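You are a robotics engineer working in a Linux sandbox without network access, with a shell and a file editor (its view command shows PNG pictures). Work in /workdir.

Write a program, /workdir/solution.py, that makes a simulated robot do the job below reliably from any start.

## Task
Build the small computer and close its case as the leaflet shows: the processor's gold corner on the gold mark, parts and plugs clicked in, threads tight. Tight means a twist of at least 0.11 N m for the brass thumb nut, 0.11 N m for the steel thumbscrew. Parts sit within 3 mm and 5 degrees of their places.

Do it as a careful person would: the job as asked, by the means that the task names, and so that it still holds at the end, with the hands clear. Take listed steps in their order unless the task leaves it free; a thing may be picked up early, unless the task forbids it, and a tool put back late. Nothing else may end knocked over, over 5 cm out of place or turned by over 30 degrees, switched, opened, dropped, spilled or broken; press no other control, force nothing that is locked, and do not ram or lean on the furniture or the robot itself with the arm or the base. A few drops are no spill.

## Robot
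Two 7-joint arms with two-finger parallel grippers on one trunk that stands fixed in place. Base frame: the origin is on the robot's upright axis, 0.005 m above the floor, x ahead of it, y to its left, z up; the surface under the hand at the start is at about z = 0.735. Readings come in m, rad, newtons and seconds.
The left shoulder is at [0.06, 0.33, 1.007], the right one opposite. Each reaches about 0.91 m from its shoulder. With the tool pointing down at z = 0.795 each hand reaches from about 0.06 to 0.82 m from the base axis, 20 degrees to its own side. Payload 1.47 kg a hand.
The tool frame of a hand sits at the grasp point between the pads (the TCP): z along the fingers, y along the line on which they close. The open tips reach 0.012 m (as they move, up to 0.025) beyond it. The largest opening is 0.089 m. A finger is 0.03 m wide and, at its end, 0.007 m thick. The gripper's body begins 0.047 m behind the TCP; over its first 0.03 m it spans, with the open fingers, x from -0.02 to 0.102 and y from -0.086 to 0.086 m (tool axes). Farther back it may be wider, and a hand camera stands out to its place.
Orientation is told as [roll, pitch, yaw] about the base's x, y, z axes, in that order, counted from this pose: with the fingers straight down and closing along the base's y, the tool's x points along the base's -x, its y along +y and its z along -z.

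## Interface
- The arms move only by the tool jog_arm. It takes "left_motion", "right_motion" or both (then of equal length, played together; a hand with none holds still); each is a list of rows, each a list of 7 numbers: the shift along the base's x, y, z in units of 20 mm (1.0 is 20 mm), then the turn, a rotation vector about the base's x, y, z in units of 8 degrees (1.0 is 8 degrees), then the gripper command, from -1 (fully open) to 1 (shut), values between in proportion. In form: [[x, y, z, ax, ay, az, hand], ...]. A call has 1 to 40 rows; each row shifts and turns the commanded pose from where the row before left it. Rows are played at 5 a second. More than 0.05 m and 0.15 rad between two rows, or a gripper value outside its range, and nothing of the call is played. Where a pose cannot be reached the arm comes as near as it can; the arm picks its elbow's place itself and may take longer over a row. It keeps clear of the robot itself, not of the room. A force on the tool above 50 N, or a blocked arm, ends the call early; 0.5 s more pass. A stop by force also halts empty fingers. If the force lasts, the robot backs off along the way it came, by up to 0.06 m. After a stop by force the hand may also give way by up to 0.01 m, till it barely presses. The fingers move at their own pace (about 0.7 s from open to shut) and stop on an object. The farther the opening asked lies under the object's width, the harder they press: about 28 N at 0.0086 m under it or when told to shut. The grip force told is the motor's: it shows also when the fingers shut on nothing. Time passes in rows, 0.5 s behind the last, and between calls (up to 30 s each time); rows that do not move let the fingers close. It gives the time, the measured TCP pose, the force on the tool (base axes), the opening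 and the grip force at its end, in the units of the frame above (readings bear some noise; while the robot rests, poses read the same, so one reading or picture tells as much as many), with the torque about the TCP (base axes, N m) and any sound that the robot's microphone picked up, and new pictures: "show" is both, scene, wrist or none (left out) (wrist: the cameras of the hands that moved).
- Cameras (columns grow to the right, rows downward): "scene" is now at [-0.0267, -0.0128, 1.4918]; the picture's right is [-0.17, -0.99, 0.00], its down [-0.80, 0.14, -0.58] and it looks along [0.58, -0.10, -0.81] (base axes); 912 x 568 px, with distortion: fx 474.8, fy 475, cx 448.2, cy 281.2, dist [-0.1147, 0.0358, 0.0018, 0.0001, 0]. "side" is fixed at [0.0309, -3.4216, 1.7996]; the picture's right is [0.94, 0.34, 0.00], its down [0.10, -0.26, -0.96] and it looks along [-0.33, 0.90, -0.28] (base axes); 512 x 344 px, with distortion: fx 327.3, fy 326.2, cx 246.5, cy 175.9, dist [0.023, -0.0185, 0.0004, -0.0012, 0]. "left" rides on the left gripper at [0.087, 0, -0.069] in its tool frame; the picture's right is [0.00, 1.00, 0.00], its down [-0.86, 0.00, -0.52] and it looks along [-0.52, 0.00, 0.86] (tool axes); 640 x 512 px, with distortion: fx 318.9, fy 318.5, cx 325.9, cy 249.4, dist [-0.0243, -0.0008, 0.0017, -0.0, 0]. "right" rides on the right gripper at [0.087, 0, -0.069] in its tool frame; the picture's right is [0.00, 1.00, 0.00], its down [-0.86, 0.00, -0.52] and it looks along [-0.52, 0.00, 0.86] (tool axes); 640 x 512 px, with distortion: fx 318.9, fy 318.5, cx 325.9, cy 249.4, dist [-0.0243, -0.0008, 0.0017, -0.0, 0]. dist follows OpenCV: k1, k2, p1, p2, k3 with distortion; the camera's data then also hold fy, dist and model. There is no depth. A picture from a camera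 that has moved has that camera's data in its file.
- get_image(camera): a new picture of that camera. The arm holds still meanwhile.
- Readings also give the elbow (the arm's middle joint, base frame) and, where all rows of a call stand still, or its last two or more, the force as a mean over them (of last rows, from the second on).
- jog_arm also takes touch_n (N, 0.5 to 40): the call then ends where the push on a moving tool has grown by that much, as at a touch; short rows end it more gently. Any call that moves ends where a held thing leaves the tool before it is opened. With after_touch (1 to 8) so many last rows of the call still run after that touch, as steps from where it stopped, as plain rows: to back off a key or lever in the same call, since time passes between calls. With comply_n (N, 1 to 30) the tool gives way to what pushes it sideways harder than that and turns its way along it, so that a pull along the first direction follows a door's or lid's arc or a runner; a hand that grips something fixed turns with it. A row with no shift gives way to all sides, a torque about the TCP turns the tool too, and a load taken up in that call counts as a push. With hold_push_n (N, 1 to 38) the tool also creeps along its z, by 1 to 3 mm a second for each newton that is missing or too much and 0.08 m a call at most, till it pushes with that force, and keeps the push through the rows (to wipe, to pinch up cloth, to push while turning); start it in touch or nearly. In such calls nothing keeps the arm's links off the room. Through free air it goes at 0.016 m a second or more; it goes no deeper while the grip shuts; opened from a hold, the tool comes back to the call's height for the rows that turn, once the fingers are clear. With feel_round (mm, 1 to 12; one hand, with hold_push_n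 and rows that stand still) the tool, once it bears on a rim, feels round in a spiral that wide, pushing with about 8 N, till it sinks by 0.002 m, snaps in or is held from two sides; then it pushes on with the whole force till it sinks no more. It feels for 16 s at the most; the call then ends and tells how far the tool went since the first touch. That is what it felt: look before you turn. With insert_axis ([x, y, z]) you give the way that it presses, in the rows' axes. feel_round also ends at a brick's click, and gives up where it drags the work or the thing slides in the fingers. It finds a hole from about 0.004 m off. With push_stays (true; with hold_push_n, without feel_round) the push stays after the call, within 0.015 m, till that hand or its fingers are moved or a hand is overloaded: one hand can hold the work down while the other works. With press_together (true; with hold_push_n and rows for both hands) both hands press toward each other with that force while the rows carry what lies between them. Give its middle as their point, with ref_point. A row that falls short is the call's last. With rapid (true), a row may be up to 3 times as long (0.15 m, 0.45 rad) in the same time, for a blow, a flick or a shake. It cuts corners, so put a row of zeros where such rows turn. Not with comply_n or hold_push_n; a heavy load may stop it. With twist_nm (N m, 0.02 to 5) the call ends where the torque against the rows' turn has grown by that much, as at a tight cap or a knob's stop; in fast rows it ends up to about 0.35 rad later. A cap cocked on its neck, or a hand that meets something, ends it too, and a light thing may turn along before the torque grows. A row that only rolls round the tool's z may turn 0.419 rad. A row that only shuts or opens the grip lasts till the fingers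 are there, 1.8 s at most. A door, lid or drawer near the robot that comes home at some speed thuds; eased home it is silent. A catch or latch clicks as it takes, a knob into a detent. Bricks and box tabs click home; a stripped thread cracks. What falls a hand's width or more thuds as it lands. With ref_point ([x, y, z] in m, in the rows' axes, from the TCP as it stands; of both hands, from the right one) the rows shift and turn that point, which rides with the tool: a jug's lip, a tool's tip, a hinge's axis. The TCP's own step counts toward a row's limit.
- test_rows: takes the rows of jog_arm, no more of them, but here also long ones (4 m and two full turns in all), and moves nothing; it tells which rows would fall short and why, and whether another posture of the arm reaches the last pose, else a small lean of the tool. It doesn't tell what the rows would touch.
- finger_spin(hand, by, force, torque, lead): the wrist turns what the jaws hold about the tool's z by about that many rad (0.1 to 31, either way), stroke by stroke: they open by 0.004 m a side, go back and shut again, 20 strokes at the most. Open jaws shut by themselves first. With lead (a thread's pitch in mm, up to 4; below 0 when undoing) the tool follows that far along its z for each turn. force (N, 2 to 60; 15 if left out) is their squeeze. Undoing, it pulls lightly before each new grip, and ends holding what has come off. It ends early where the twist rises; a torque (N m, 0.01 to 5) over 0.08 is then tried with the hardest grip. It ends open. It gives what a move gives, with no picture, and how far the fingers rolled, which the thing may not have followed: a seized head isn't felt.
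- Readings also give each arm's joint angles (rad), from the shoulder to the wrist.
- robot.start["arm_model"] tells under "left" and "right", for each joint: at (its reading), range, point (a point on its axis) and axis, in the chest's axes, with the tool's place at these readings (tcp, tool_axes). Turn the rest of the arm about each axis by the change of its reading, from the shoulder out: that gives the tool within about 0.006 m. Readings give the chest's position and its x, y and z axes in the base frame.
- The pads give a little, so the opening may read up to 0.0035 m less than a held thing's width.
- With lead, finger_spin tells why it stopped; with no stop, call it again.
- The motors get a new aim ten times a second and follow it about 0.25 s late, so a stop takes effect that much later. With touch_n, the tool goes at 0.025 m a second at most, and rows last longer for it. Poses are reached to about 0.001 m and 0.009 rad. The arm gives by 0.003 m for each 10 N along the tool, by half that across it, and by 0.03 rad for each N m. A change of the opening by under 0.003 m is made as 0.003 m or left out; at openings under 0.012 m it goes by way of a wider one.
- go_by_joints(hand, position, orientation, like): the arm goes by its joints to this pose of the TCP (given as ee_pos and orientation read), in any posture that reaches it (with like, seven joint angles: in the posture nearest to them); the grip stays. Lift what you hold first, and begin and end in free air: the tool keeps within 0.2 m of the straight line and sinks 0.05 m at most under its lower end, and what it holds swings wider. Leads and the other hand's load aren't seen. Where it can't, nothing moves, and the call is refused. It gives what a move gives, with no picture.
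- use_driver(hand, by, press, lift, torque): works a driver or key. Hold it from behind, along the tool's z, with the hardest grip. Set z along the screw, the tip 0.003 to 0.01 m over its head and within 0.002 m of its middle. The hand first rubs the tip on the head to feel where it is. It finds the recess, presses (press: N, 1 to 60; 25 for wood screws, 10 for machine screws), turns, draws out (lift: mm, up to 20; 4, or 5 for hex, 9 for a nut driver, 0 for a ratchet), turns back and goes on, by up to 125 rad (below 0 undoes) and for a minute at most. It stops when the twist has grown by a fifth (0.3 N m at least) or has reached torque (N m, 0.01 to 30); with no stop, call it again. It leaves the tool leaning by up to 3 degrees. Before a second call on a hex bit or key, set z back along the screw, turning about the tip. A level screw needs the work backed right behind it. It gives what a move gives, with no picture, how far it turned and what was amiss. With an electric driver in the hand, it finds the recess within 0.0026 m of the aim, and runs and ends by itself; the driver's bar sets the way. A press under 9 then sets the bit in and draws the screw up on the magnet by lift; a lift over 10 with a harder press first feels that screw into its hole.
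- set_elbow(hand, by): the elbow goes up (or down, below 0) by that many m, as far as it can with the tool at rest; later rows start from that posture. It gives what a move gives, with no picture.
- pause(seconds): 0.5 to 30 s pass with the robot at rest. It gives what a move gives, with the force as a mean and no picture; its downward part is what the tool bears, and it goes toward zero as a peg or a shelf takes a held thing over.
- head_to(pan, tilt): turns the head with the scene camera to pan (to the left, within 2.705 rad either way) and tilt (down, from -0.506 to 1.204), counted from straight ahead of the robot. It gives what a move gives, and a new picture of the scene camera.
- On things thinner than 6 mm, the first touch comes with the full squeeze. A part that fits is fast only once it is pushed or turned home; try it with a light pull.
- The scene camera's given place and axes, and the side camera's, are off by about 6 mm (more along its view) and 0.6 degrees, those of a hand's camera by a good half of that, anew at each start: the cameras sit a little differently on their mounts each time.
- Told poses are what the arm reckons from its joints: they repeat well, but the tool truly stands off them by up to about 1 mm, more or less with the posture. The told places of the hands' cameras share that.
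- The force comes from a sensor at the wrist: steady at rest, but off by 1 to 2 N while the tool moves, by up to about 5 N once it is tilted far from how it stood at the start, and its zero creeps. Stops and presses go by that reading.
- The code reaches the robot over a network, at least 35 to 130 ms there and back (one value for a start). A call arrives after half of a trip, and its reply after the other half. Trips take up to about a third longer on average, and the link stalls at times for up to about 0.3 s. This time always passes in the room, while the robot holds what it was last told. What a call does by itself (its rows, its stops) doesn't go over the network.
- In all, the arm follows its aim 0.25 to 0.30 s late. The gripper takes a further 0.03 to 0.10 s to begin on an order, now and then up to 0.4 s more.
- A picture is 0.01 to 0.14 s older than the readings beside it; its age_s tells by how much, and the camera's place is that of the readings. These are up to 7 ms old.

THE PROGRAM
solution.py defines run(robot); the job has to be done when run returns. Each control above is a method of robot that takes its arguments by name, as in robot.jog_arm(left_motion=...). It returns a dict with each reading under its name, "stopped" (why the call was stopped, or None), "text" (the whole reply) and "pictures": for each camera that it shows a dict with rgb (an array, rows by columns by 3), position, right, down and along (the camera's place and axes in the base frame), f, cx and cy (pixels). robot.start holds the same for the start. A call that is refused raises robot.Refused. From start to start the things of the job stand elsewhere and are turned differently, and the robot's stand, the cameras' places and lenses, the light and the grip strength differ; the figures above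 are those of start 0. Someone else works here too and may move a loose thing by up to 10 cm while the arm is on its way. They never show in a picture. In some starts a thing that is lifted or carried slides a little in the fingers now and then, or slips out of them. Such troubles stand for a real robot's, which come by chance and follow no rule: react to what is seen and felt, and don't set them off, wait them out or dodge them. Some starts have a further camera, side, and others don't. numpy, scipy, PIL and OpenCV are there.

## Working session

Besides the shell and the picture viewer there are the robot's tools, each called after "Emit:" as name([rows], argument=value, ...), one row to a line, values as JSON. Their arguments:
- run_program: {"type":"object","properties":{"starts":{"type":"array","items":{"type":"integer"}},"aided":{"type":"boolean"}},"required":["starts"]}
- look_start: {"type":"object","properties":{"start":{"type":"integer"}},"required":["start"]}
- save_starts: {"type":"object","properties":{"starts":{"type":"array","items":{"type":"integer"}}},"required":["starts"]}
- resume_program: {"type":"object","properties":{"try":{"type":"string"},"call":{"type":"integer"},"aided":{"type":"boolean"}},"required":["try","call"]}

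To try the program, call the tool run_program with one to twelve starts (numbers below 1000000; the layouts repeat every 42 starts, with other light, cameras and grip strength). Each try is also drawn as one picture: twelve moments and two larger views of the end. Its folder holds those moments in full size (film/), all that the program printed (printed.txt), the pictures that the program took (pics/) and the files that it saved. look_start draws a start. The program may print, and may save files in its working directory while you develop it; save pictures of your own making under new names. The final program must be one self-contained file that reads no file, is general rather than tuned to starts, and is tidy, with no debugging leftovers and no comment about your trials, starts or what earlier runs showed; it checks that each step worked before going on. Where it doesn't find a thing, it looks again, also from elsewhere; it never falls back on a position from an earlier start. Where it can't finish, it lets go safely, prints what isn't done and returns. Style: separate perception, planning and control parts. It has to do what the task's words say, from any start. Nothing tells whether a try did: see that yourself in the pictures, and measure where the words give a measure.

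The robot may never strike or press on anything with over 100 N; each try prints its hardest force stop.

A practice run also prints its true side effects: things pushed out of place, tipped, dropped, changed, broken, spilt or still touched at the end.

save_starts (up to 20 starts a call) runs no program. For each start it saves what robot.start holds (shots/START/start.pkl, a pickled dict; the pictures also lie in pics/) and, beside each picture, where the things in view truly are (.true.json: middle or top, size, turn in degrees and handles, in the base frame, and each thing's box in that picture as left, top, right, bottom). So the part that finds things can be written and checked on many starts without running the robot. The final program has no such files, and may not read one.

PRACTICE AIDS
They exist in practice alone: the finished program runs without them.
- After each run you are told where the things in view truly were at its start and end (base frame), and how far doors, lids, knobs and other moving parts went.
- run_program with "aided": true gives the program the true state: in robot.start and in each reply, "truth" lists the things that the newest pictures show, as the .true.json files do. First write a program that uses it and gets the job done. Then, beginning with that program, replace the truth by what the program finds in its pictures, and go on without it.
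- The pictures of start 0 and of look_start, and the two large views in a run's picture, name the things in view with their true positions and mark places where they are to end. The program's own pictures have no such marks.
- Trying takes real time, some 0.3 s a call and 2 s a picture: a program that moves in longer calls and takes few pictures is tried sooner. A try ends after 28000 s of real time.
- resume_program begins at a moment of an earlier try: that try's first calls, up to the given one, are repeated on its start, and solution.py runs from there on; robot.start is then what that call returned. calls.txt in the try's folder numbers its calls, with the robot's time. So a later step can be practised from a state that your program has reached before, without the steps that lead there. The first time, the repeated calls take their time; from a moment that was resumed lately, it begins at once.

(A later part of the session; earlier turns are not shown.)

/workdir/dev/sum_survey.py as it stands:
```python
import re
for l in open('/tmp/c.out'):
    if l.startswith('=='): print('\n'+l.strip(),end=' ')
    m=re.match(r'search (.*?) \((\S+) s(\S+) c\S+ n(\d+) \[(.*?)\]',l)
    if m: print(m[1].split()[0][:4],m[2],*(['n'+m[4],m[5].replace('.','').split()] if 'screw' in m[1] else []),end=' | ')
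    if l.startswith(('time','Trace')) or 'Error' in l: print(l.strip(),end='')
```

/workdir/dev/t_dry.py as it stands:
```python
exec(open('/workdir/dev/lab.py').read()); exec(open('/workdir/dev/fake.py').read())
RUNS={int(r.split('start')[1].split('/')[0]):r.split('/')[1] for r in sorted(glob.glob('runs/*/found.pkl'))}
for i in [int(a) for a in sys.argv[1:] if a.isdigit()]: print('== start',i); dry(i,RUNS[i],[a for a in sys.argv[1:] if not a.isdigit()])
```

```bash
cd /workdir && cat src/n_grasps.py src/r_hand.py
```

```text
APPROACH = 0.055
HOVER = 0.008
HAND_OVER_COST = 3.0
FIRST_TURN = 1.6
HOOD_LIFT, HOOD_TURNING_PLACE = 0.14, (0.56, -0.33)
GIVING_SLACK, TAKING_SLACK = 0.012, 0.018


@dataclass(eq=False)
class Stance:
    """How a hand stands to a part, and the opening that leaves its fingers room there."""
    hand: "Hand"
    grip: Grip
    twin: np.ndarray
    opening: float
    cost: float
    later: list = ()

    def tool(self, part_pose, back=0.0):
        return part_pose @ self.twin @ self.grip.backed(back)


def cheapest(stances):
    return min((stance for stance in stances if np.isfinite(stance.cost)), key=lambda stance: stance.cost, default=None)


def finger_room(poses, width, scenery):
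    """The opening for a grip that passes through some tool poses, and a cost that grows as the room shrinks."""
    scenery = scenery[np.linalg.norm(scenery.centre - poses[0][:3, 3], axis=1) < scenery.radius + 0.3]

    def free(opening, nudge=np.eye(4)):
        return Shape.join([gripper_shape(min(opening, WIDEST)).at(nudge @ T) for T in poses]).clearance(scenery, 0.002) > 0.2 * MM

    slacks = list(itertools.takewhile(lambda slack: free(width + slack), np.array((0, 5, 8, 12, 18, 26)) * MM))
    if len(slacks) < 2:
        return WIDEST, np.inf
    sideways = unit(np.cross(poses[0][:3, 1], Z))
    blocked = sum(not free(width + slacks[-1] / 2, shift(*sideways * step * MM)) for step in (-4, -1.5, 1.5, 4))
    return min(width + max(4 * MM, 0.7 * slacks[-1]), WIDEST), 0.15 * (6 - len(slacks)) ** 2 + 0.5 * blocked ** 2


@functools.lru_cache(50)
def second_grips(part, grip):
    """The grips that have room on a part beside a first one: each with its twin, its opening and that room."""
    def swept(width, slack):
        opened = gripper_shape(min(width + slack, WIDEST))
        return Shape.join([gripper_shape(width), opened, opened.at(shift(z=-0.025))])

    holding, found = swept(grip.width, GIVING_SLACK).at(grip.T), []
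    for new in (*part.grips, *part.spare_grips):
        taking = swept(new.width, TAKING_SLACK).at(new.T)
        for twin in (twin for twin in part.twins if (twin @ new.T)[:3, 2] @ grip.T[:3, 2] < 0.3):
            room = taking.at(twin).clearance(holding, 0.005)
            if room > 0.3 * MM:
                found.append((new, twin, min(new.width + TAKING_SLACK, WIDEST), room))
    return found


class Planner:
    """Chooses grips, viewpoints and routes for the hands as they stand in the scene."""

    def __init__(self, scene, hands):
        self.scene, self.hands = scene, hands
        self.parked = {hand: Reach(hand.kinematics, scene.obstacles()).posture([self.parking(hand)])[0] for hand in hands}

    @staticmethod
    def parking(hand):
        return facing(-Z, X, (0.4, 0.34 if hand.side == "left" else -0.43, 1.13))

    def partner(self, hand):
        return self.hands[hand is self.hands[0]]

    def reach(self, hand, partner_joints=None, without=None, hands_meet=False):
        partner = self.partner(hand)
        places, radii = Reach(partner.kinematics, None, load=partner.load).balls(partner.joints if partner_joints is None else partner_joints)
        count = len(partner.kinematics.ball_radii if hands_meet else radii)
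        return Reach(hand.kinematics, self.scene.obstacles(hand.part, without), (places[:, :count], radii[:count]), hand.load)

    def route(self, hand, poses):
        """Postures that lead to above the first pose, in a posture that suits them all; None if there are none."""
        reach = self.reach(hand, hands_meet=bool(self.partner(hand).part))
        joints, cost = reach.posture([reach.above(poses[0]), *poses], hand.joints)
        return self.reach(hand).route(hand.joints, joints) if np.isfinite(cost) else None

    def carrying(self, part, start, end):
        """The poses through which a plug or the hood is carried straight; none for parts that swing with the arm."""
        if part.meeting is not None:
            return [shift(z=0.006) @ halfway(start, end), end]
        if part is not self.scene.hood:
            return []
        height, yaw = self.scene.level + HOOD_LIFT, wrap(yaw_of(end) - yaw_of(start))
        turning = [flat_pose(*HOOD_TURNING_PLACE, height, yaw_of(start) + angle) for angle in np.linspace(0, yaw, 6)]
        return [shift(z=height - T[2, 3]) @ T for T in (start, *turning, end)] + [end]

    def stances(self, part, part_pose, hand, grip, way_out, carried, aside=0.0):
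        """A stance for each twin of a part at a pose; `way_out` gives the tool's pose before or after."""
        scenery = Shape.join([self.scene.scenery(part, self.scene.bench), Shape.join([BENCH, WALLS]).at(self.scene.bench.T @ shift_mm(z=-1))])
        reach = self.reach(hand, self.parked[self.partner(hand)], part)
        for twin in (twin @ shift(*aside * grip.T[:3, 1]) for twin in part.twins):
            T, *later = (pose @ twin @ grip.T for pose in (part_pose, *carried))
            if T[2, 2] < -0.3:
                opening, cost = finger_room([T, way_out(T, 0.02), way_out(T, APPROACH), *later], grip.width, scenery)
                if np.isfinite(cost):
                    yield Stance(hand, grip, twin, opening, cost + reach.posture([reach.above(way_out(T, APPROACH)), T, *later])[1], later)

    def seating(self, part, hand, grip):
        """The best stance for setting a part into its seat with a grip."""
        seat = self.scene.case.T @ shift(z=part.drop) @ part.seat
        further = [seat @ turn(-Z * FIRST_TURN * share) for share in (0.5, 1) if part.pitch]
        if part.meeting is not None and not hand.part:
            further.append(self.scene.case.T @ part.meeting)
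        return cheapest(self.stances(part, seat, hand, grip, lambda T, by: shift(z=1.3 * by) @ T, further))

    def takings(self, part, giver, grip, costs):
        """The stances in which the other hand can take a part from a grip, with the costs from there on."""
        taker = self.partner(giver)
        return [Stance(taker, new, twin, opening, HAND_OVER_COST + new.cost + costs[taker, new] - 50 * room)
                for new, twin, opening, room in second_grips(part, grip) if np.isfinite(costs[taker, new])]

    def costs_to_seat(self, part):
        """For each hand and grip, the cost of getting the part seated from there, by hand-overs if need be."""
        costs = {}
        for hand, grip in itertools.product(self.hands, (*part.grips, *part.spare_grips)):
            seating = self.seating(part, hand, grip) if grip in part.grips else None
            costs[hand, grip] = seating.cost if seating else np.inf
        for _ in range(2 if part.spare_grips else 0):
            costs = {key: min([cost, *(stance.cost for stance in self.takings(part, *key, costs))]) for key, cost in costs.items()}
        return costs

    def picking(self, part, costs, goal=None):
        """The stance in which to pick a part up, for its seat or another goal; in a tight place, off its middle."""
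        goal = self.scene.case.T @ (part.seat if part.meeting is None else part.meeting) if goal is None else goal
        for offsets in ((0,), (-0.002, 0.002)):
            stances = [stance for (hand, grip), cost in costs.items() if np.isfinite(cost) for aside in offsets for stance in
                       self.stances(part, part.T, hand, grip, lambda T, by: T @ shift(z=-by), self.carrying(part, part.T, goal), aside)]
            for stance in stances:
                stance.cost += stance.grip.cost + costs[stance.hand, stance.grip] + 3 * abs(stance.tool(part.T)[2, 1])
            if cheapest(stances):
                break
        return cheapest(stances)

    def meeting(self, giver, taking):
        """The pose at which a part is best handed over, and its cost."""
        if giver.part.meeting is not None:
            return self.scene.case.T @ giver.part.meeting, 0
        given, taken = giver.grip.T, taking.tool(np.eye(4))
        across = unit(given[:3, 2] - taken[:3, 2])
        spread = facing(across, given[:3, 2] + taken[:3, 2] + 0.01 * given[:3, 0], giver.part.middle)
        toward_taker = -Y if giver.side == "left" else Y
        alone, best = self.reach(giver, self.parked[taking.hand]), (None, np.inf)
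        alone.other_balls = None
        rolls = (0, -35, 35) if given[:3, 2] @ taken[:3, 2] > -0.9 else (0, -90, 90, 180)
        for (y, surcharge), yaw, roll in itertools.product(((0.2, 0), (0.08, 0.3)), (0, -35, 35), rolls):
            T = shift(*apply(self.scene.case.T, (-0.05, y, 0.06))) @ turn(Z * yaw * DEG) @ turn(Y * roll * DEG) \
                @ facing(toward_taker, -Z) @ inverse(spread)
            T = max((alone.above(T @ tool) @ inverse(tool) for tool in (given, taken)), key=lambda raised: raised[2, 3])
            joints, cost = alone.posture([T @ given, T @ given @ shift(z=-APPROACH)], giver.joints)
            if cost + surcharge < best[1]:
                beside = self.reach(taking.hand, joints, giver.part, hands_meet=True)
                cost += surcharge + 4 * (T[2, 3] - self.scene.level) + beside.posture([T @ taken @ shift(z=-2 * APPROACH), T @ taken])[1]
                best = min(best, (T, cost), key=lambda option: option[1])
        return best

    def route_to_see(self, hand, target, sights):
        """A route to the first of some sights of a target (direction, distance, camera sides) that the hand can get to."""
        partner = self.partner(hand)
        raised = Reach(partner.kinematics, self.scene.obstacles()).posture([shift(z=0.04) @ partner.aim], partner.joints, 20)[0]
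        reach = self.reach(hand, None if raised is None else np.array([partner.joints, raised]))
        for direction, distance, sides in sights:
            poses = [T for T in (tool_to_see(target, direction, distance, side) for side in sides) if reach.hand_room(T) > 0.022]
            joints, cost, T = min(((*reach.posture([T], hand.joints), T) for T in poses), key=lambda option: option[1], default=(0, np.inf, 0))
            if cost < 1.3 and reach.room(joints).min() > 0.018:
                route = reach.route(hand.joints, joints)
                if route:
                    return route
        return []

    def route_to_watch(self, holder):
        """A route to where the other hand's camera best tells where a held part is."""
        part, hand = holder.part, self.partner(holder)
        foot = part.T @ shift(z=part.depth / 2)
        scenery = Shape.join([self.scene.scenery(part), gripper_shape(holder.width).at(holder.T)])
        target, nearest = apply(part.T, part.middle * (1, 1, 0.5)), 0.19 + part.size

        def information(camera):
            edges = Edges(View.imagined(camera), part.placed, scenery, 3 + 30 * part.size)
            J = edges.jacobian(foot) * np.repeat((MM, DEG), 3) * edges.weight[:, None]
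            return J.T @ J

        def doubt(direction):
            variances = np.diag(np.linalg.inv(known + information(facing(-direction, Z, target + direction * nearest))))
            crossing = max(0, (unit(holder.kinematics.shoulder - target) - unit(hand.kinematics.shoulder - target)) @ direction)
            return variances @ (1, 1, 0.3, 0.1, 0.1, 0) * (1 + 6 * crossing)

        known = information(holder.T @ CAMERA_ON_TOOL) + np.eye(6)
        directions = [bearing(azimuth, tilt) for azimuth in range(0, 360, 30) for tilt in (40, 58)]
        sights = [(value * (nearest + further) ** 2, direction, nearest + further)
                  for direction, value in zip(directions, map(doubt, directions)) for further in (0, 0.04, 0.09)]
        return self.route_to_see(hand, target, [(direction, distance, [side * unit(np.cross(Z, direction)) - Z for side in (0, -1, 1, -9, 9)])
                                                for _, direction, distance in sorted(sights, key=lambda sight: sight[0])])
# ======================================================================================
# Control: the hands, and the skills built from their moves
# ======================================================================================

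TOOL_DOWN = pose(np.diag([-1.0, 1.0, -1.0]))


class Failed(Exception):
    """A step did not work out."""


class Hand:
    """One arm with its gripper and camera. Both hands share the robot's latest readings."""

    def __init__(self, robot, side, readings):
        self.robot, self.side, self.readings = robot, side, readings
        chest = pose(Rotation.from_matrix(np.array(readings["chest axes"]).T).as_matrix(), readings["chest position"])
        self.kinematics = Kinematics(robot.start["arm_model"][side], chest)
        self.mount, self.error = np.eye(4), np.eye(4)
        self.aim, self.opening = self.T, self.width
        self.part = self.grip = None
        self.clicked = False

    def _reading(self, name):
        return np.array(self.readings[f"{self.side}_{name}"], float)

    @property
    def T(self):
        told = pose(Rotation.from_euler("xyz", self._reading("orientation")).as_matrix(), self._reading("ee_pos"))
        return self.error @ told @ TOOL_DOWN

    @property
    def joints(self):
        return self._reading("joint angles")

    @property
    def force(self):
        return self._reading("force")

    @property
    def width(self):
        return float(np.clip(self._reading("width"), 0, WIDEST))

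    @property
    def load(self):
        """The box round the held part, in the tool's frame."""
        return self.part.bounds.at(inverse(self.grip.T)) if self.part else None

    @property
    def placed(self):
        return gripper_shape(self.width + bool(self.part) * MM).at(self.T)

    def correct(self, change):
        """Takes in by how much the tool truly stands off its reading; that holds until the arm swings elsewhere."""
        self.error, self.aim = change @ self.error, change @ self.aim
        if self.part:
            self.part.T = self.T @ inverse(self.grip.T)

    def _call(self, control, aim=None, **arguments):
        """Runs a control. The robot goes on from `aim`, or from where the tool is if the call ended early."""
        try:
            reply = getattr(self.robot, control)(**arguments)
        except self.robot.Refused as refusal:
            log("REFUSED", self.side, control, self.joints, {k: np.array(v) for k, v in arguments.items()}, self.readings["left_joint angles"], self.readings["right_joint angles"])  #DEV
            raise Failed(f"the robot refused a move: {refusal}") from refusal
        self.readings.update(reply)
        reply["short"] = bool(reply["stopped"]) or any("out of reach" in name for name in reply)
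        self.aim = self.T if aim is None or reply["short"] else aim
        if self.part:
            self.part.T = self.T @ inverse(self.grip.T)
        heard = str(reply.get("heard"))
        self.clicked = heard.rfind("snap") > heard.rfind("pop") or self.clicked and "pop" not in heard
        log_call(self, control, aim, arguments, reply)  #DEV
        return reply

    def jog(self, targets, pace=0.2, rest=1, **options):
        """Moves straight through the poses at a pace in m/s, then rests for some rows."""
        grip, rows, before = float(np.clip(1 - self.opening / (WIDEST / 2), -1, 1)), [], self.aim
        for T in targets:
            step = np.r_[T[:3, 3] - before[:3, 3], rotvec_of(T @ inverse(before))]
            count = int(np.ceil(max(np.linalg.norm(step[:3]) / (0.2 * pace), np.linalg.norm(step[3:]) / 0.12, 1e-6)))
            rows += [[*(step / count / np.repeat((0.02, 8 * DEG), 3)).tolist(), grip]] * count
            before = T
        rows += [[0.0] * 6 + [grip]] * rest
        for first in range(0, len(rows), 40):
            reply = self._call("jog_arm", before, **{f"{self.side}_motion": rows[first:first + 40]}, **options)
            if reply["short"]:
                break
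        return reply

    def glide(self, *targets, **options):
        """Moves straight through free air."""
        if self.jog(targets, **options)["short"]:
            raise Failed(f"the {self.side} hand was stopped on its way")

    def swing(self, *route):
        """Goes through postures by the joints; where the robot finds no way for that, the tool is led along the same path."""
        for joints in route:
            self.correct(inverse(self.error))
            path = self.kinematics.forward(np.linspace(self.joints, joints, 13))[0]
            orientation = Rotation.from_matrix((path[-1] @ TOOL_DOWN)[:3, :3]).as_euler("xyz")
            try:
                reply = self._call("go_by_joints", path[-1], hand=self.side, position=path[-1, :3, 3].tolist(),
                                   orientation=orientation.tolist(), like=joints.tolist())
            except Failed:
                reply = self.jog(path[1:], pace=0.1)
            if reply["short"]:
                raise Failed(f"the {self.side} arm was stopped on its way")

    def touch(self, step, force, pace):
        """Goes on by a step, up to a touch; tells whether there was one."""
        return self.jog([shift(*step) @ self.aim], pace, touch_n=force)["short"]

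    def press(self, force, seconds, **options):
        """Presses straight down."""
        reply = self.jog([], rest=round(5 * seconds), hold_push_n=force, insert_axis=[0, 0, -1], **options)
        self.aim = self.T
        return reply

    def bear_down(self, force, zero):
        """One step toward pressing straight down with a force: the arm gives both upward and outward under it."""
        outward = unit((self.aim[:3, 3] - self.kinematics.shoulder) * (1, 1, 0))
        give = (np.diag((0.12, 0.12, 0.27)) + 0.07 * (np.outer(outward, Z) + np.outer(Z, outward))) * MM
        self.jog([shift(*give @ (self.force - zero - force * Z)) @ self.aim], pace=0.02, rest=2)
        return self.force[2] - zero[2]

    def spin(self, angle, **options):
        reply = self._call("finger_spin", hand=self.side, by=angle, **options)
        self.opening = self.width
        return reply

    def set_opening(self, opening):
        if abs(opening - self.opening) > MM:
            self.opening = opening
            self.jog([])

    def let_go(self, opening):
        self.part = None
        self.set_opening(opening)

    def look(self, partner):
        picture = self.robot.get_image(camera=self.side)["pictures"][self.side]
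        view = View(picture, self.mount, Shape.join([self.placed, partner.placed]))
        view.told = self.error @ view.told
        save_view(view, self)  #DEV
        return view
```

```bash
cd /workdir && cat src/s_skills.py dev/exp.py dev/devlog.py build.sh; python3 dev/sum_survey.py | tail -40
```

```text
class Builder:
    """The skills of the two hands. Each one checks its result and raises Failed if that is amiss."""

    def __init__(self, robot):
        readings = dict(robot.start)
        self.hands = [Hand(robot, side, readings) for side in ("left", "right")]
        self.scene = Scene(parts_in_order())
        self.planner = Planner(self.scene, self.hands)

    def look(self, hand):
        return hand.look(self.planner.partner(hand))

    def look_at_case(self, *hands):
        """A view by each hand, with the arms' errors taken out by the look of the case."""
        views = [self.look(hand) for hand in hands]
        for hand, view, change in zip(hands, views, self.scene.anchor(views)):
            hand.correct(change)
            view.correct(change)
        return views

    def rise(self, hand):
        """Lifts a hand straight up until it is clear of everything."""
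        clear = self.planner.reach(hand).above(hand.aim)
        if gap(clear, hand.aim)[0] > 0:
            hand.glide(clear, rest=0)

    def go(self, hand, *poses):
        """Brings a hand to the first pose from above, in a posture that suits the later ones too."""
        self.rise(hand)
        route, partner = self.planner.route(hand, poses), self.planner.partner(hand)
        if route is None and not partner.part and not self.is_parked(partner):
            self.park(partner)
            route = self.planner.route(hand, poses)
        if route is None:
            raise Failed(f"the {hand.side} arm has no free way")
        hand.swing(*route)
        if gap(hand.aim, poses[0])[0] > 0.003:
            hand.glide(poses[0])

    def carry(self, hand, goal, then):
        """Takes the held part to a goal, from where the tool will go on through other poses."""
        way = self.planner.carrying(hand.part, hand.part.T, goal)
        if not way:
            return self.go(hand, goal @ hand.grip.T, *then)
        self.park(self.planner.partner(hand))
        hand.glide(*(T @ hand.grip.T for T in way), pace=0.08, **({} if hand.part.meeting is None else {"touch_n": 7}))

    def is_parked(self, hand):
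        return gap(hand.T, self.planner.parking(hand))[0] < 0.03

    def park(self, hand):
        if not self.is_parked(hand):
            self.rise(hand)
            hand.swing(*self.planner.route(hand, [self.planner.parking(hand)]) or ())

    def view_from(self, hand, target, sights):
        """A view from the first of some sights that the hand gets to, in a list that is empty if it gets to none."""
        self.rise(hand)
        route = self.planner.route_to_see(hand, target, sights)
        hand.swing(*route)
        return [self.look(hand)] if route else []

    def view_from_above(self, hand, target, distance):
        sights = [(bearing(180, tilt), distance + further, [bearing(side)])
                  for further in (0, 0.06) for tilt in (0, 15, 30) for side in (0, -50, 50)]
        return self.view_from(hand, target, sights)

    def view_bench(self, hand, distance=0.45):
        """Views of the hand's half of the bench."""
        self.park(self.planner.partner(hand))
        self.rise(hand)
        hand.set_opening(0)
        inner, outer = (0.1, 0.4) if hand.side == "left" else (-0.16, -0.42)
        return [view for x, y in ((-0.17, outer), (0.14, outer), (0.19, inner), (-0.17, inner))
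                for view in self.view_from_above(hand, apply(self.scene.case.T, (x, y, 0)), distance)]

    def view_case(self, hand):
        """Views of the case from all sides."""
        yaw, side, views = yaw_of(self.scene.case.T) / DEG, 1 if hand.side == "left" else -1, []
        for azimuth, tilt, toward in ((180, 30, 60), (90, 30, 0), (0, 15, 0), (-90, 15, -90), (150, 30, -135)):
            sights = [(bearing(yaw + side * azimuth, tilt * share), distance, [bearing(yaw + side * toward * share)])
                      for share in (1, 0.6) for distance in (0.27, 0.31, 0.35, 0.39)]
            views += self.view_from(hand, apply(self.scene.case.T, (0, 0.02, 0.02)), sights)
        return views

    def survey(self):
        """Finds the case, calibrates both cameras on it and finds everything else."""
        left, scene = self.hands[0], self.scene
        self.park(self.hands[1])
        left.set_opening(0)
        if not any(scene.find_case(self.view_from_above(left, np.array((x, y, BENCH_HEIGHT)), 0.45))
                   for x, y in ((0.52, 0.05), (0.6, -0.05), (0.42, 0), (0.55, 0.15))):
            raise Failed("the case was not found")
        bench_views, case_views = [], []
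        for hand in self.hands:
            bench_views += self.view_bench(hand)
            case_views += self.view_case(hand)
        if not scene.calibrate(case_views + bench_views):
            raise Failed("the cameras could not be calibrated")
        views = bench_views + case_views
        if not scene.find_fixtures(views):
            views += [view for hand in self.hands for view in self.view_bench(hand, 0.55)]
            if not scene.find_fixtures(views):
                raise Failed("the hood or a holder was not found")
        for part in sorted(scene.parts, key=lambda part: -np.prod(part.bounds.half)):
            if part.T is None:
                scene.find_loose(part, views)

    def search(self, part):
        """Looks for a part that is not where it was thought to be: round that place, then all over the bench."""
        nearest, old = self.hands[int(part.T[1, 3] < 0)], apply(part.T, part.middle)
        views = [view for y in (-0.07, 0.07) for view in self.view_from_above(nearest, old + (-0.04, y, 0), 0.33)]
        self.scene.find_loose(part, views)
        if part.T is None:
            self.scene.find_loose(part, [view for hand in self.hands for view in self.view_bench(hand)])
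        if part.T is None:
            raise Failed("it was not found")

    def grasp(self, stance, part):
        """Goes in along the fingers, shuts them and checks that they hold the part."""
        hand, T = stance.hand, stance.tool(part.T)
        hand.glide(stance.tool(part.T, 0.022), rest=0)
        if hand.touch((T - hand.aim)[:3, 3], 6, 0.02) and gap(hand.T, T)[0] > 0.003:
            hand.glide(stance.tool(part.T, APPROACH))
            raise Failed("the fingers met something")
        hand.set_opening(0)
        if not -0.005 < hand.width - stance.grip.width < 0.002:
            hand.set_opening(stance.opening)
            hand.glide(stance.tool(part.T, APPROACH))
            raise Failed("the fingers missed it")
        centred = twist_between(T, hand.T) * (1, 0, 1, 0, 1, 0)
        part.home, hand.part, hand.grip = None, part, Grip(twisted(stance.grip.T, centred), stance.grip.width)

    def pick(self, part, costs):
        """Picks a part up after a close look; tells the stance that it was taken in."""
        for _ in range(4):
            stance, planned = self.planner.picking(part, costs), part.T
            if stance is None:
                raise Failed("the fingers have no room to take it")
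            hand, T = stance.hand, stance.tool(part.T)
            log("  pick", hand.side, (*part.grips, *part.spare_grips).index(stance.grip), "cost %.2f open %.1f" % (stance.cost, stance.opening * 1e3), pp(T))  #DEV
            self.rise(hand)
            hand.set_opening(stance.opening)
            self.go(hand, T @ shift(z=-APPROACH), T, *stance.later)
            if not self.scene.follow_resting(part, [self.look(hand)]):
                self.search(part)
            elif np.all(np.less(gap(planned, part.T), (0.004, 0.15))):
                self.grasp(stance, part)
                hand.glide(shift(z=0.01 if stance.later else 0.03) @ hand.aim, pace=0.05)
                return stance
        raise Failed("it could not be told where it lies")

    def see_held(self, hand, views):
        """Finds how the part sits in the fingers."""
        if not self.scene.follow(hand.part, views, (1, 0.4, 1), (0.5, 2, 0.5), hand.T @ shift(z=0.015)):
            raise Failed("it is not in the fingers")
        hand.grip = Grip(inverse(hand.part.T) @ hand.T, hand.grip.width)

    def hand_over(self, giver, costs):
        """Passes the held part to the other hand; tells the stance that it was taken in."""
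        part, taker = giver.part, self.planner.partner(giver)
        self.see_held(giver, [self.look(giver)])
        takings = sorted(self.planner.takings(part, giver, giver.grip, costs), key=lambda taking: taking.cost)[:6]
        meetings = [(*self.planner.meeting(giver, taking), taking) for taking in takings]
        meeting, cost, taking = min(meetings, key=lambda option: option[1] + option[2].cost, default=(None, np.inf, None))
        if not np.isfinite(cost):
            raise Failed("the other hand cannot take it over")
        log("  hand over", (*part.grips, *part.spare_grips).index(taking.grip), "cost %.2f + %.2f" % (taking.cost, cost), pp(meeting @ giver.grip.T), pp(taking.tool(meeting)))  #DEV
        self.carry(giver, meeting, [meeting @ giver.grip.backed(APPROACH)])
        self.rise(taker)
        taker.set_opening(taking.opening)
        later = self.planner.carrying(part, part.T, self.scene.case.T @ part.seat)
        self.go(taker, taking.tool(part.T, 0.035) @ shift(z=-0.075), *map(taking.tool, [part.T, *later]))
        taker.glide(taking.tool(part.T, 0.035))
        if not self.scene.follow(part, [self.look(taker)], 1.2, 1.5):
            raise Failed("it was not seen between the hands")
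        self.grasp(taking, part)
        giver.let_go(min(giver.grip.width + GIVING_SLACK, WIDEST))
        giver.glide(giver.aim @ shift(z=-2 * APPROACH))
        return taking

    def line_up(self, hand, place):
        """Brings the held part close over its place in the case, as both cameras see it."""
        part, watcher = hand.part, self.planner.partner(hand)
        self.rise(watcher)
        watcher.set_opening(0)
        watcher.swing(*self.planner.route_to_watch(hand))
        for _ in range(3):
            self.see_held(hand, self.look_at_case(hand, watcher))
            error = twist_between(self.scene.case.T @ place, part.T)
            log("  over seat", tw(self.scene.case.T @ place, part.T))  #DEV
            if np.hypot(*error[:2]) < 0.003 and np.linalg.norm(error[3:5]) < 3 * DEG:
                break
            hand.glide(shift(z=part.depth + HOVER) @ self.scene.case.T @ place @ hand.grip.T)
        hand.glide(shift(z=part.depth + 0.002) @ self.scene.case.T @ place @ hand.grip.T, pace=0.02, rest=2)

    def lower(self, hand, seat):
        """Lowers the held part until it rests in its seat, feeling for the way in if it meets the rim."""
        def is_down():
            log("  down?", tw(seat, part.T))  #DEV
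            return twist_between(seat, part.T)[2] < part.rest + 0.0018

        part = hand.part
        hand.touch(-Z * (part.depth + 0.005), 3, 0.006 + part.depth / 20)
        for feeling in ({}, {"feel_round": 3}, {"feel_round": 3}):
            if is_down():
                return
            hand.press(7, 1 + 50 * part.depth, **feeling)
        if not is_down():
            hand.glide(shift(z=part.depth + HOVER - twist_between(seat, part.T)[2]) @ hand.aim, pace=0.03)
            raise Failed("it did not go into its seat")

    def click_in(self, hand, zero):
        """Presses the held part down, harder step by step, until it clicks or slides in the fingers."""
        force, start = 0, hand.T[2, 3]
        for _ in range(12):
            if hand.clicked or force > 38 or hand.T[2, 3] < start - 0.007:
                break
            force = hand.bear_down(force + 7, zero)
        log("  clicked", hand.clicked, "%.1f N, sank %.1f" % (force, (start - hand.T[2, 3]) * 1e3))  #DEV
        for _ in range(2):
            hand.bear_down(0, zero)

    def screw_down(self, hand, seat):
        """Starts the thread, takes a new grip with the tool on the thread's axis and turns until it is tight."""
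        part, turned = hand.part, hand.part.T
        self.park(self.planner.partner(hand))
        hand.jog([turned @ turn(-Z * angle) @ hand.grip.T for angle in np.linspace(0, FIRST_TURN, 15)], hold_push_n=3)
        hand.aim = hand.T
        log("  started", tw(seat, part.T))  #DEV
        axis = facing(seat[:3, 2], -hand.T[:3, 0], apply(seat, twist_between(seat, part.T)[2] * Z))
        centred = min((axis @ grip.T for grip in part.grips[:2]), key=lambda T: gap(T, hand.T)[1])
        log("  centre by", tw(hand.T, centred))  #DEV
        hand.let_go(hand.grip.width + 0.008)
        self.look(hand)  #DEV
        hand.glide(centred, pace=0.02)
        for _ in range(4):
            stopped = hand.spin(31, lead=part.pitch, torque=0.16)["stopped"]
            if stopped:
                break
        return "torque asked" in str(stopped)

    def put_in(self, hand):
        """Sets the held part into its seat and fastens it there."""
        part, scene = hand.part, self.scene
        stance = self.planner.seating(part, hand, hand.grip)
        if stance is None:
            raise Failed("the fingers have no room at its seat")
        place = part.seat @ stance.twin
        log("  seat", "cost %.2f open %.1f" % (stance.cost, stance.opening * 1e3), pp(scene.case.T @ place @ hand.grip.T))  #DEV
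        self.carry(hand, shift(z=part.depth + HOVER) @ scene.case.T @ place, [stance.tool(scene.case.T @ part.seat), *stance.later])
        self.line_up(hand, place)
        seat, zero, hand.clicked = scene.case.T @ place, hand.force, False
        self.lower(hand, seat)
        if part.pitch:
            fast = self.screw_down(hand, seat)
        else:
            if part.clicks:
                self.click_in(hand, zero)
            hand.let_go(stance.opening)
        hand.glide(shift(z=0.04) @ hand.aim, pace=0.05)
        views = self.look_at_case(*(each for each in self.hands if not self.is_parked(each)))
        part.T = scene.case.T @ place
        scene.follow(part, views, 1, 1)
        log("  RESULT", part.name, tw(scene.case.T @ place, part.T), fast if part.pitch else hand.clicked)  #DEV
        part.home, part.seated = ("case", inverse(scene.case.T) @ part.T), True
        self.park(self.planner.partner(hand))

    def install(self, part):
        costs = self.planner.costs_to_seat(part)
        stance = self.pick(part, costs)
        while stance.grip not in part.grips or not self.planner.seating(part, stance.hand, stance.hand.grip):
            stance = self.hand_over(stance.hand, costs)
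        self.put_in(stance.hand)
ONLY=[]
def run(robot):
    B=Builder(robot)
    B.survey()
    pickle.dump(({h.side:h.mount for h in B.hands},B.scene.case.T),open('cal.pkl','wb')); pickle.dump([t.T for t in B.scene.things],open('found.pkl','wb'))
    log('survey cpu',time.process_time())
    for part in B.scene.parts:
        if ONLY and not any(o in part.name for o in ONLY): continue
        TAG[0]=part.name.replace(' ','-'); log('PART',part.name,'cpu %.0f'%time.process_time())
        try: B.install(part)
        except Exception as e:
            log('FAILED',part.name,e if isinstance(e,Failed) else traceback.format_exc()); print('FAILED',part.name,e)
            for h in B.hands:
                if h.part: B.look(h); h.let_go(h.width+0.01); h.jog([shift(z=0.05)@h.aim]); part.T=None
import pickle, time, traceback, os
cv2.setNumThreads(1)
LOG=open('log.txt','w')
np.set_printoptions(precision=2,suppress=True,linewidth=200,legacy='1.25')
def log(*a): print(*a,file=LOG,flush=True)
NCALL=[0]; TAG=['survey']
PLAIN=('time','stopped','text','pictures','short','truth','chest position','chest axes','head pan, tilt')
def pp(T): return np.r_[T[:3,3]*1e3,Rotation.from_matrix(T[:3,:3]).as_euler('xyz',degrees=True)].round(1)
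def tw(A,B): return (twist_between(A,B)*np.repeat((1e3,1/DEG),3)).round(2)
def log_call(hand,control,aim,arguments,reply):
    NCALL[0]+=1
    extra={k:v for k,v in reply.items() if k not in PLAIN and not k.startswith(('left_','right_','stopped')) and 'joints allow' not in k}
    opts={k:v for k,v in arguments.items() if k not in('hand','position','orientation','like','insert_axis') and 'motion' not in k}
    log('      #%d t=%.1f'%(NCALL[0],reply['time']),hand.side[0].upper(),control[:3],opts or '','p',(hand.T[:3,3]*1e3).round(1),'err',None if aim is None else ((hand.T-aim)[:3,3]*1e3).round(1),'F',hand.force.round(1),'w %.1f'%(hand.width*1e3),(reply['stopped'] or '').replace('the force on the tool changed by as much as was asked','TOUCH').split('; the commanded')[0],extra or '')
def save_view(v,hand):
    NCALL[0]+=1; v.n=NCALL[0]
    pickle.dump(dict(rgb=v.rgb,told=v.told,K=v.K,dist=v.dist,tool=hand.T,width=hand.width,side=hand.side,q=hand.joints,tag=TAG[0],blinds=[getattr(v.blinds,n) for n in Shape.FIELDS]),open('v_%03d_%s_%s.pkl'%(NCALL[0],hand.side,TAG[0]),'wb'))
def note_fit(scene,part,fit,views):
    if views: pickle.dump(dict(part=part.name,guess=part.T,T=fit.T,views=[(v.n,v.T) for v in views],things=[t.T for t in scene.things]),open('f_%03d_%s%s.pkl'%(NCALL[0],TAG[0],'' if isinstance(part,Part) else '_holder'),'wb'))
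#!/bin/bash
# usage: build.sh [dev-main.py] ; FINAL=1 strips #DEV lines
cd /workdir
python3 - "$@" <<'P'
import sys,glob,os
parts=[open(f).read().rstrip('\n') for f in sorted(glob.glob('src/*.py'))]
if os.environ.get('FINAL'):
    text='\n'.join(l for l in '\n\n\n'.join(parts).split('\n') if not l.endswith('#DEV'))+'\n'
else:
    text='\n\n\n'.join(parts+[open(f).read() for f in ['dev/devlog.py']+sys.argv[1:]])
open('solution.py','w').write(text); compile(text,'solution.py','exec')
P

== start 1 hood 0.86 | leaf 0.56 | tray 0.45 | disk 0.46 | card 0.45 | cool 0.68 | case 0.56 | heat 0.47 | rear 0.48 | fron 0.37 | left 0.49 n125 ['263', '-254'] | righ 0.47 n185 ['283', '-111'] | time 15 14 leaflet [227.9 340.3   8. ] missing []
```

```bash
cd /workdir && ./build.sh dev/exp.py && ls -la /tmp/*.out | tail; ls -la runs/00[68]_start*/found.pkl; cat dev/show.sh dev/dry.sh dev/t_survey.py
```

```text
-rw-r--r-- 1 agent agent 46364 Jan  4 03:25 /tmp/a.out
-rw-r--r-- 1 agent agent 16344 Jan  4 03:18 /tmp/b.out
-rw-r--r-- 1 agent agent  2730 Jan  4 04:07 /tmp/c.out
-rw-r--r-- 1 agent agent 21925 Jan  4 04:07 /tmp/dry_0.out
-rw-r--r-- 1 agent agent 4156 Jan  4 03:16 runs/006_start0/found.pkl
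-rw-r--r-- 1 agent agent 3997 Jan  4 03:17 runs/006_start2/found.pkl
-rw-r--r-- 1 agent agent 4156 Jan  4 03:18 runs/006_start5/found.pkl
-rw-r--r-- 1 agent agent 4156 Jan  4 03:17 runs/006_start9/found.pkl
-rw-r--r-- 1 agent agent 4156 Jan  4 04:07 runs/008_start1/found.pkl
-rw-r--r-- 1 agent agent 4156 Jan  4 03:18 runs/008_start10/found.pkl
-rw-r--r-- 1 agent agent 4156 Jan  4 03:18 runs/008_start11/found.pkl
-rw-r--r-- 1 agent agent 4156 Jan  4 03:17 runs/008_start3/found.pkl
-rw-r--r-- 1 agent agent 4156 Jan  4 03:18 runs/008_start4/found.pkl
-rw-r--r-- 1 agent agent 4156 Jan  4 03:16 runs/008_start6/found.pkl
-rw-r--r-- 1 agent agent 4156 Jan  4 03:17 runs/008_start7/found.pkl
-rw-r--r-- 1 agent agent 4156 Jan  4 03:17 runs/008_start8/found.pkl
#!/bin/bash
# show.sh run [from-pattern] [to-pattern]: compact log
sed -n "/^PART.*$2/,/^PART.*${3:-zzzz}/p" /workdir/runs/$1/log.txt | sed 's/  */ /g; s/\[ /[/g; s/ \]/]/g' | grep -vE "^ (anchor|spots|swept)|^ #[0-9]+ t=[0-9.]+ [LR] (go_|jog) p .* w [0-9.]+ *$" | sed "s/ p \[[^]]*\] err \(\[[^]]*\]\|None\)//; s/ t=[0-9.]*//; s/stopped in row [0-9]* ([a-z]* hand): //" | cut -c1-${W:-200}
#!/bin/bash
cd /workdir; export OMP_NUM_THREADS=1 OPENBLAS_NUM_THREADS=1
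python3 dev/t_dry.py "$@" 2>&1 | tee /tmp/dry_$1.out | grep -vE "^      #|over seat|down\?|clicked|started|centre by|RESULT" | sed 's/\[[^]]*\]//g' | tr -d '\n' | sed 's/PART/\n/g; s/== /\n==/g; s/  */ /g' | grep -E "==|pick|FAILED" | cut -c1-${W:-190}
exec(open('/workdir/dev/lab.py').read())
cv2.setNumThreads(1)
RUNS={int(r.split('start')[1]):os.path.basename(r) for r in sorted(glob.glob('runs/00[68]_*'))}
for i in map(int,sys.argv[1:]):
    M,C=pickle.load(open(f'runs/{RUNS[i]}/cal.pkl','rb')); V=load_run(RUNS[i],M); print('== start',i)
    S=Scene(parts_in_order()); t=time.time(); S.find_case(load_run(RUNS[i])[:1] if 0 else [v for v in load_run(RUNS[i],None,'*left_survey')][:1]); print('case err',tw(C,S.case.T) if S.case.T is not None else None,round(time.time()-t)); S.case.T=C; t=time.time()
    S.find_fixtures(V); t1=time.time(); loose=[p for p in S.parts if p.T is None]; [S.find_loose(p,V) for p in sorted(loose,key=lambda p:-np.prod(p.bounds.half)) if not p.home and p is not S.hood]
    print('time',round(t1-t),round(time.time()-t1),'leaflet',pp(inverse(C)@S.leaflet.T)[[0,1,5]],'missing',[p.name for p in S.things if p.T is None])
    ims=[]
    for p in [p for p in loose if p.pitch or p.name=='case fan']+[S.hood]:
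        if p.T is None: ims.append(np.zeros((9,9,3),np.uint8)); continue
        v=clearest_views(V,p.placed,S.scenery(p),1)[0]; ims.append(overlay(v,p.placed,S.scenery(p),size=150))
    mont(ims,6,1,f'/tmp/s{i}.png')
    pickle.dump([th.T for th in S.things],open(f'runs/{RUNS[i]}/found.pkl','wb'))
```

Emit:
run_program(starts=[0,1,2,3])

```text
start 0: the program ran to its end; ended at 1011 s after 515 calls; force stops 0; side effects: none; picture: runs/012_start0/film.png
truly, at the start (base frame, m): black case hood middle [0.526, -0.434, 0.811], turned 178.0 degrees; square processor middle [0.415, 0.077, 0.753], turned -104.0 degrees; low fan cooler middle [0.462, 0.261, 0.755], turned -102.0 degrees; blue memory module middle [0.751, 0.386, 0.757], turned -113.0 degrees; blue memory module middle [0.737, 0.351, 0.757], turned -113.0 degrees; green network card middle [0.719, 0.306, 0.778], turned -113.0 degrees; red sound card middle [0.702, 0.263, 0.778], turned -113.0 degrees; solid-state disk middle [0.552, 0.373, 0.79], turned -108.0 degrees; solid-state disk middle [0.514, 0.386, 0.79], turned -108.0 degrees; solid-state disk middle [0.476, 0.398, 0.79], turned -108.0 degrees; clock cell middle [0.401, 0.022, 0.749], turned -104.0 degrees; brass thumb nut middle [0.733, 0.145, 0.742], turned -134.0 degrees; brass thumb nut middle [0.366, 0.149, 0.742], turned -28.0 degrees; orange heat sink middle [0.612, 0.466, 0.745], turned -45.0 degrees; white case fan middle [0.555, 0.182, 0.747], turned 76.0 degrees; black power plug middle [0.572, -0.214, 0.786], turned 76.0 degrees
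truly, at the end (base frame, m): black case hood middle [0.526, -0.434, 0.811], turned 178.0 degrees; low fan cooler middle [0.56, -0.006, 0.782], turned -104.0 degrees; blue memory module middle [0.544, -0.069, 0.781], turned -104.0 degrees; blue memory module middle [0.548, -0.054, 0.781], turned -104.0 degrees; green network card middle [0.644, 0.065, 0.789], turned -104.0 degrees; red sound card middle [0.635, 0.025, 0.79], turned -104.0 degrees; solid-state disk middle [0.548, 0.374, 0.79], turned -108.0 degrees; solid-state disk middle [0.459, -0.167, 0.819], turned 76.0 degrees; solid-state disk middle [0.396, -0.238, 0.754], turned 149.0 degrees; clock cell middle [0.485, 0.036, 0.761], turned -104.0 degrees; brass thumb nut middle [0.649, 0.213, 0.742], turned 132.0 degrees; brass thumb nut middle [0.603, -0.017, 0.79], turned 76.0 degrees; orange heat sink middle [0.523, 0.081, 0.762], turned -105.0 degrees; white case fan middle [0.653, -0.057, 0.815], turned -31.0 degrees; black power plug middle [0.571, -0.213, 0.786], turned 76.0 degrees; red data plug middle [0.521, -0.201, 0.785], turned 104.0 degrees
FAILED front thumb nut the right arm was stopped on its way
FAILED left memory module it did not go into its seat
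FAILED right memory module it did not go into its seat
FAILED data plug the fingers have no room to take it
FAILED power plug the fingers have no room to take it
FAILED rear disk it did not go into its seat
FAILED middle disk it is not in the fingers
FAILED front disk it was not found
FAILED hood Non-positive determinant (left-handed or null coordinate frame) in rotation matrix 0: [[0. 0. 0.]
 [0. 0. 0.]
 [0. 0. 0.]].
FAILED left thumbscrew the fingers have no room to take it
FAILED right thumbscrew the fingers have no room to take it

start 1: the program ran to its end; ended at 969 s after 500 calls; force stops 0; side effects: none; picture: runs/012_start1/film.png
truly, at the start (base frame, m): black case hood middle [0.362, -0.483, 0.817], turned -97.0 degrees; square processor middle [0.362, 0.039, 0.76], turned -100.0 degrees; low fan cooler middle [0.479, 0.223, 0.761], turned -108.0 degrees; blue memory module middle [0.672, 0.253, 0.763], turned -110.0 degrees; blue memory module middle [0.659, 0.218, 0.763], turned -110.0 degrees; green network card middle [0.644, 0.171, 0.784], turned -110.0 degrees; red sound card middle [0.628, 0.128, 0.784], turned -110.0 degrees; solid-state disk middle [0.479, 0.342, 0.796], turned -122.0 degrees; solid-state disk middle [0.445, 0.363, 0.796], turned -122.0 degrees; solid-state disk middle [0.411, 0.384, 0.796], turned -122.0 degrees; clock cell middle [0.353, -0.017, 0.755], turned -100.0 degrees; brass thumb nut middle [0.312, 0.008, 0.748], turned 4.0 degrees; brass thumb nut middle [0.372, -0.085, 0.748], turned 171.0 degrees; orange heat sink middle [0.45, 0.125, 0.751], turned -173.0 degrees; white case fan middle [0.372, 0.143, 0.754], turned -31.0 degrees; black power plug middle [0.549, -0.259, 0.793],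 turned 80.0 degrees
truly, at the end (base frame, m): black case hood middle [0.362, -0.483, 0.817], turned -97.0 degrees; square processor middle [0.524, -0.054, 0.766], turned -100.0 degrees; low fan cooler middle [0.524, -0.054, 0.788], turned -100.0 degrees; blue memory module middle [0.514, -0.127, 0.783], turned -100.0 degrees; blue memory module middle [0.514, -0.109, 0.787], turned -100.0 degrees; green network card middle [0.602, 0.024, 0.795], turned -100.0 degrees; red sound card middle [0.596, -0.017, 0.797], turned -100.0 degrees; solid-state disk middle [0.48, 0.341, 0.796], turned -121.0 degrees; solid-state disk middle [0.446, 0.362, 0.796], turned -121.0 degrees; solid-state disk middle [0.412, 0.383, 0.796], turned -121.0 degrees; clock cell middle [0.446, -0.017, 0.767], turned -99.0 degrees; brass thumb nut middle [0.48, -0.047, 0.796], turned -62.0 degrees; brass thumb nut middle [0.372, -0.085, 0.748], turned 171.0 degrees; orange heat sink middle [0.48, 0.031, 0.768], turned 81.0 degrees; white case fan middle [0.62, -0.098, 0.821], turned 158.0 degrees; black power plug middle [0.549, -0.259, 0.793], turned 80.0 degrees
FAILED rear thumb nut the fingers have no room to take it
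FAILED left memory module the right arm was stopped on its way
FAILED right memory module it did not go into its seat
FAILED data plug Non-positive determinant (left-handed or null coordinate frame) in rotation matrix 0: [[-3.43e+05  2.68e+06 -4.71e+07]
 [-5.31e+04  4.15e+05 -7.29e+06]
 [ 8.22e+05 -6.41e+06  1.13e+08]].
FAILED power plug Non-positive determinant (left-handed or null coordinate frame) in rotation matrix 0: [[-1.42e+62  1.11e+63 -1.95e+64]
 [-2.28e+61  1.78e+62 -3.12e+63]
 [ 3.41e+62 -2.67e+63  4.68e+64]].
FAILED rear disk Non-positive determinant (left-handed or null coordinate frame) in rotation matrix 0: [[-1.42e+62  1.10e+63 -1.94e+64]
 [-2.24e+61  1.75e+62 -3.07e+63]
 [ 3.42e+62 -2.67e+63  4.69e+64]].
FAILED middle disk Non-positive determinant (left-handed or null coordinate frame) in rotation matrix 0: [[-1.42e+62  1.10e+63 -1.94e+64]
 [-2.24e+61  1.75e+62 -3.07e+63]
 [ 3.42e+62 -2.67e+63  4.69e+64]].
solution.py:1439: RuntimeWarning: overflow encountered in matmul
  self.error, self.aim = change @ self.error, change @ self.aim
solution.py:1414: RuntimeWarning: invalid value encountered in matmul
  return self.error @ told @ TOOL_DOWN
solution.py:1528: RuntimeWarning: invalid value encountered in matmul
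  view.told = self.error @ view.told
solution.py:51: RuntimeWarning: invalid value encountered in matmul
  return pose(T[:3, :3].T, -T[:3, :3].T @ T[:3, 3])
solution.py:1439: RuntimeWarning: invalid value encountered in matmul
  self.error, self.aim = change @ self.error, change @ self.aim
FAILED front disk it was not found
  r = _umath_linalg.det(a, signature=signature)
FAILED hood SVD did not converge
FAILED left thumbscrew Non-positive determinant (left-handed or null coordinate frame) in rotation matrix 0: [[ 1.07e+83 -3.01e+82  1.05e+84]
 [-2.95e+82  8.30e+81 -2.90e+83]
 [ 1.03e+84 -2.91e+83  1.02e+85]].
FAILED right thumbscrew SVD did not converge

start 2: the program ran to its end; ended at 774 s after 400 calls; force stops 0; side effects: none; picture: runs/012_start2/film.png
truly, at the start (base frame, m): black case hood middle [0.713, -0.467, 0.819], turned 101.0 degrees; square processor middle [0.451, -0.046, 0.761], turned -81.0 degrees; low fan cooler middle [0.494, 0.225, 0.763], turned -15.0 degrees; blue memory module middle [0.666, 0.332, 0.765], turned -80.0 degrees; blue memory module middle [0.672, 0.295, 0.765], turned -80.0 degrees; green network card middle [0.681, 0.247, 0.786], turned -81.0 degrees; red sound card middle [0.689, 0.201, 0.786], turned -81.0 degrees; solid-state disk middle [0.537, 0.364, 0.798], turned -97.0 degrees; solid-state disk middle [0.498, 0.369, 0.798], turned -97.0 degrees; solid-state disk middle [0.458, 0.374, 0.798], turned -97.0 degrees; clock cell middle [0.46, -0.103, 0.757], turned -81.0 degrees; brass thumb nut middle [0.409, 0.031, 0.75], turned 18.0 degrees; brass thumb nut middle [0.468, -0.306, 0.754], turned 10.0 degrees; orange heat sink middle [0.465, 0.128, 0.753], turned -86.0 degrees; white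 case fan middle [0.38, 0.176, 0.755], turned 98.0 degrees; black power plug middle [0.706, -0.223, 0.794], turned 96.0 degrees
truly, at the end (base frame, m): black case hood middle [0.713, -0.467, 0.819], turned 101.0 degrees; square processor middle [0.626, -0.033, 0.767], turned -84.0 degrees; low fan cooler middle [0.625, -0.032, 0.79], turned 96.0 degrees; blue memory module middle [0.665, 0.33, 0.765], turned -80.0 degrees; blue memory module middle [0.672, 0.29, 0.765], turned -80.0 degrees; green network card middle [0.681, 0.063, 0.798], turned -84.0 degrees; red sound card middle [0.685, 0.023, 0.798], turned -84.0 degrees; solid-state disk middle [0.537, 0.364, 0.798], turned -97.0 degrees; solid-state disk middle [0.498, 0.369, 0.798], turned -97.0 degrees; solid-state disk middle [0.458, 0.374, 0.798], turned -97.0 degrees; clock cell middle [0.54, -0.018, 0.769], turned -84.0 degrees; brass thumb nut middle [0.459, -0.305, 0.75], turned 29.0 degrees; orange heat sink middle [0.561, 0.037, 0.77], turned 96.0 degrees; white case fan middle [0.73, -0.047, 0.823], turned 96.0 degrees; black power plug middle [0.706, -0.223, 0.794], turned 96.0 degrees; red data plug middle [0.588, -0.165, 0.79], turned 121.0 degrees
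FAILED front thumb nut the fingers have no room to take it
FAILED left memory module the other hand cannot take it over
FAILED right memory module the fingers have no room to take it
FAILED data plug it did not go into its seat
FAILED power plug the fingers have no room to take it
FAILED rear disk the fingers have no room to take it
FAILED middle disk the fingers have no room to take it
FAILED front disk the fingers have no room to take it
FAILED hood the fingers have no room to take it
FAILED left thumbscrew the fingers have no room to take it
FAILED right thumbscrew the fingers have no room to take it

start 3: the program crashed; ended at 111 s after 62 calls; force stops 0; side effects: none; picture: runs/012_start3/film.png
truly, at the start (base frame, m): black case hood middle [0.459, -0.449, 0.823], turned 87.0 degrees; square processor middle [0.3, 0.134, 0.766], turned -84.0 degrees; low fan cooler middle [0.316, 0.317, 0.767], turned 107.0 degrees; blue memory module middle [0.56, 0.517, 0.769], turned -81.0 degrees; blue memory module middle [0.566, 0.479, 0.769], turned -81.0 degrees; green network card middle [0.575, 0.431, 0.79], turned -81.0 degrees; red sound card middle [0.582, 0.386, 0.79], turned -81.0 degrees; solid-state disk middle [0.437, 0.47, 0.802], turned -105.0 degrees; solid-state disk middle [0.398, 0.481, 0.802], turned -105.0 degrees; solid-state disk middle [0.36, 0.491, 0.802], turned -105.0 degrees; clock cell middle [0.306, 0.077, 0.761], turned -84.0 degrees; brass thumb nut middle [0.299, 0.189, 0.754], turned -51.0 degrees; brass thumb nut middle [0.434, -0.202, 0.754], turned 119.0 degrees; orange heat sink middle [0.337, 0.24, 0.757], turned -83.0 degrees; white case fan middle [0.595, 0.276, 0.76], turned 12.0 degrees; black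 power plug middle [0.56, -0.103, 0.799], turned 96.0 degrees
truly, at the end (base frame, m): black case hood middle [0.459, -0.449, 0.823], turned 87.0 degrees; square processor middle [0.3, 0.134, 0.766], turned -84.0 degrees; low fan cooler middle [0.316, 0.317, 0.767], turned 107.0 degrees; blue memory module middle [0.56, 0.517, 0.769], turned -81.0 degrees; blue memory module middle [0.566, 0.479, 0.769], turned -81.0 degrees; green network card middle [0.575, 0.431, 0.79], turned -81.0 degrees; red sound card middle [0.582, 0.386, 0.79], turned -81.0 degrees; solid-state disk middle [0.437, 0.47, 0.802], turned -105.0 degrees; solid-state disk middle [0.398, 0.481, 0.802], turned -105.0 degrees; solid-state disk middle [0.36, 0.491, 0.802], turned -105.0 degrees; clock cell middle [0.306, 0.077, 0.761], turned -84.0 degrees; brass thumb nut middle [0.299, 0.189, 0.754], turned -51.0 degrees; brass thumb nut middle [0.434, -0.202, 0.754], turned 119.0 degrees; orange heat sink middle [0.337, 0.24, 0.757], turned -83.0 degrees; white case fan middle [0.595, 0.276, 0.76], turned 12.0 degrees; black power plug middle [0.56, -0.103, 0.799], turned 96.0 degrees
Traceback (most recent call last):
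  File "solution.py", line 1834, in run
    B.survey()
    ~~~~~~~~^^
  File "solution.py", line 1636, in survey
    raise Failed("the hood or a holder was not found")
<run_path>.Failed: the hood or a holder was not found
```

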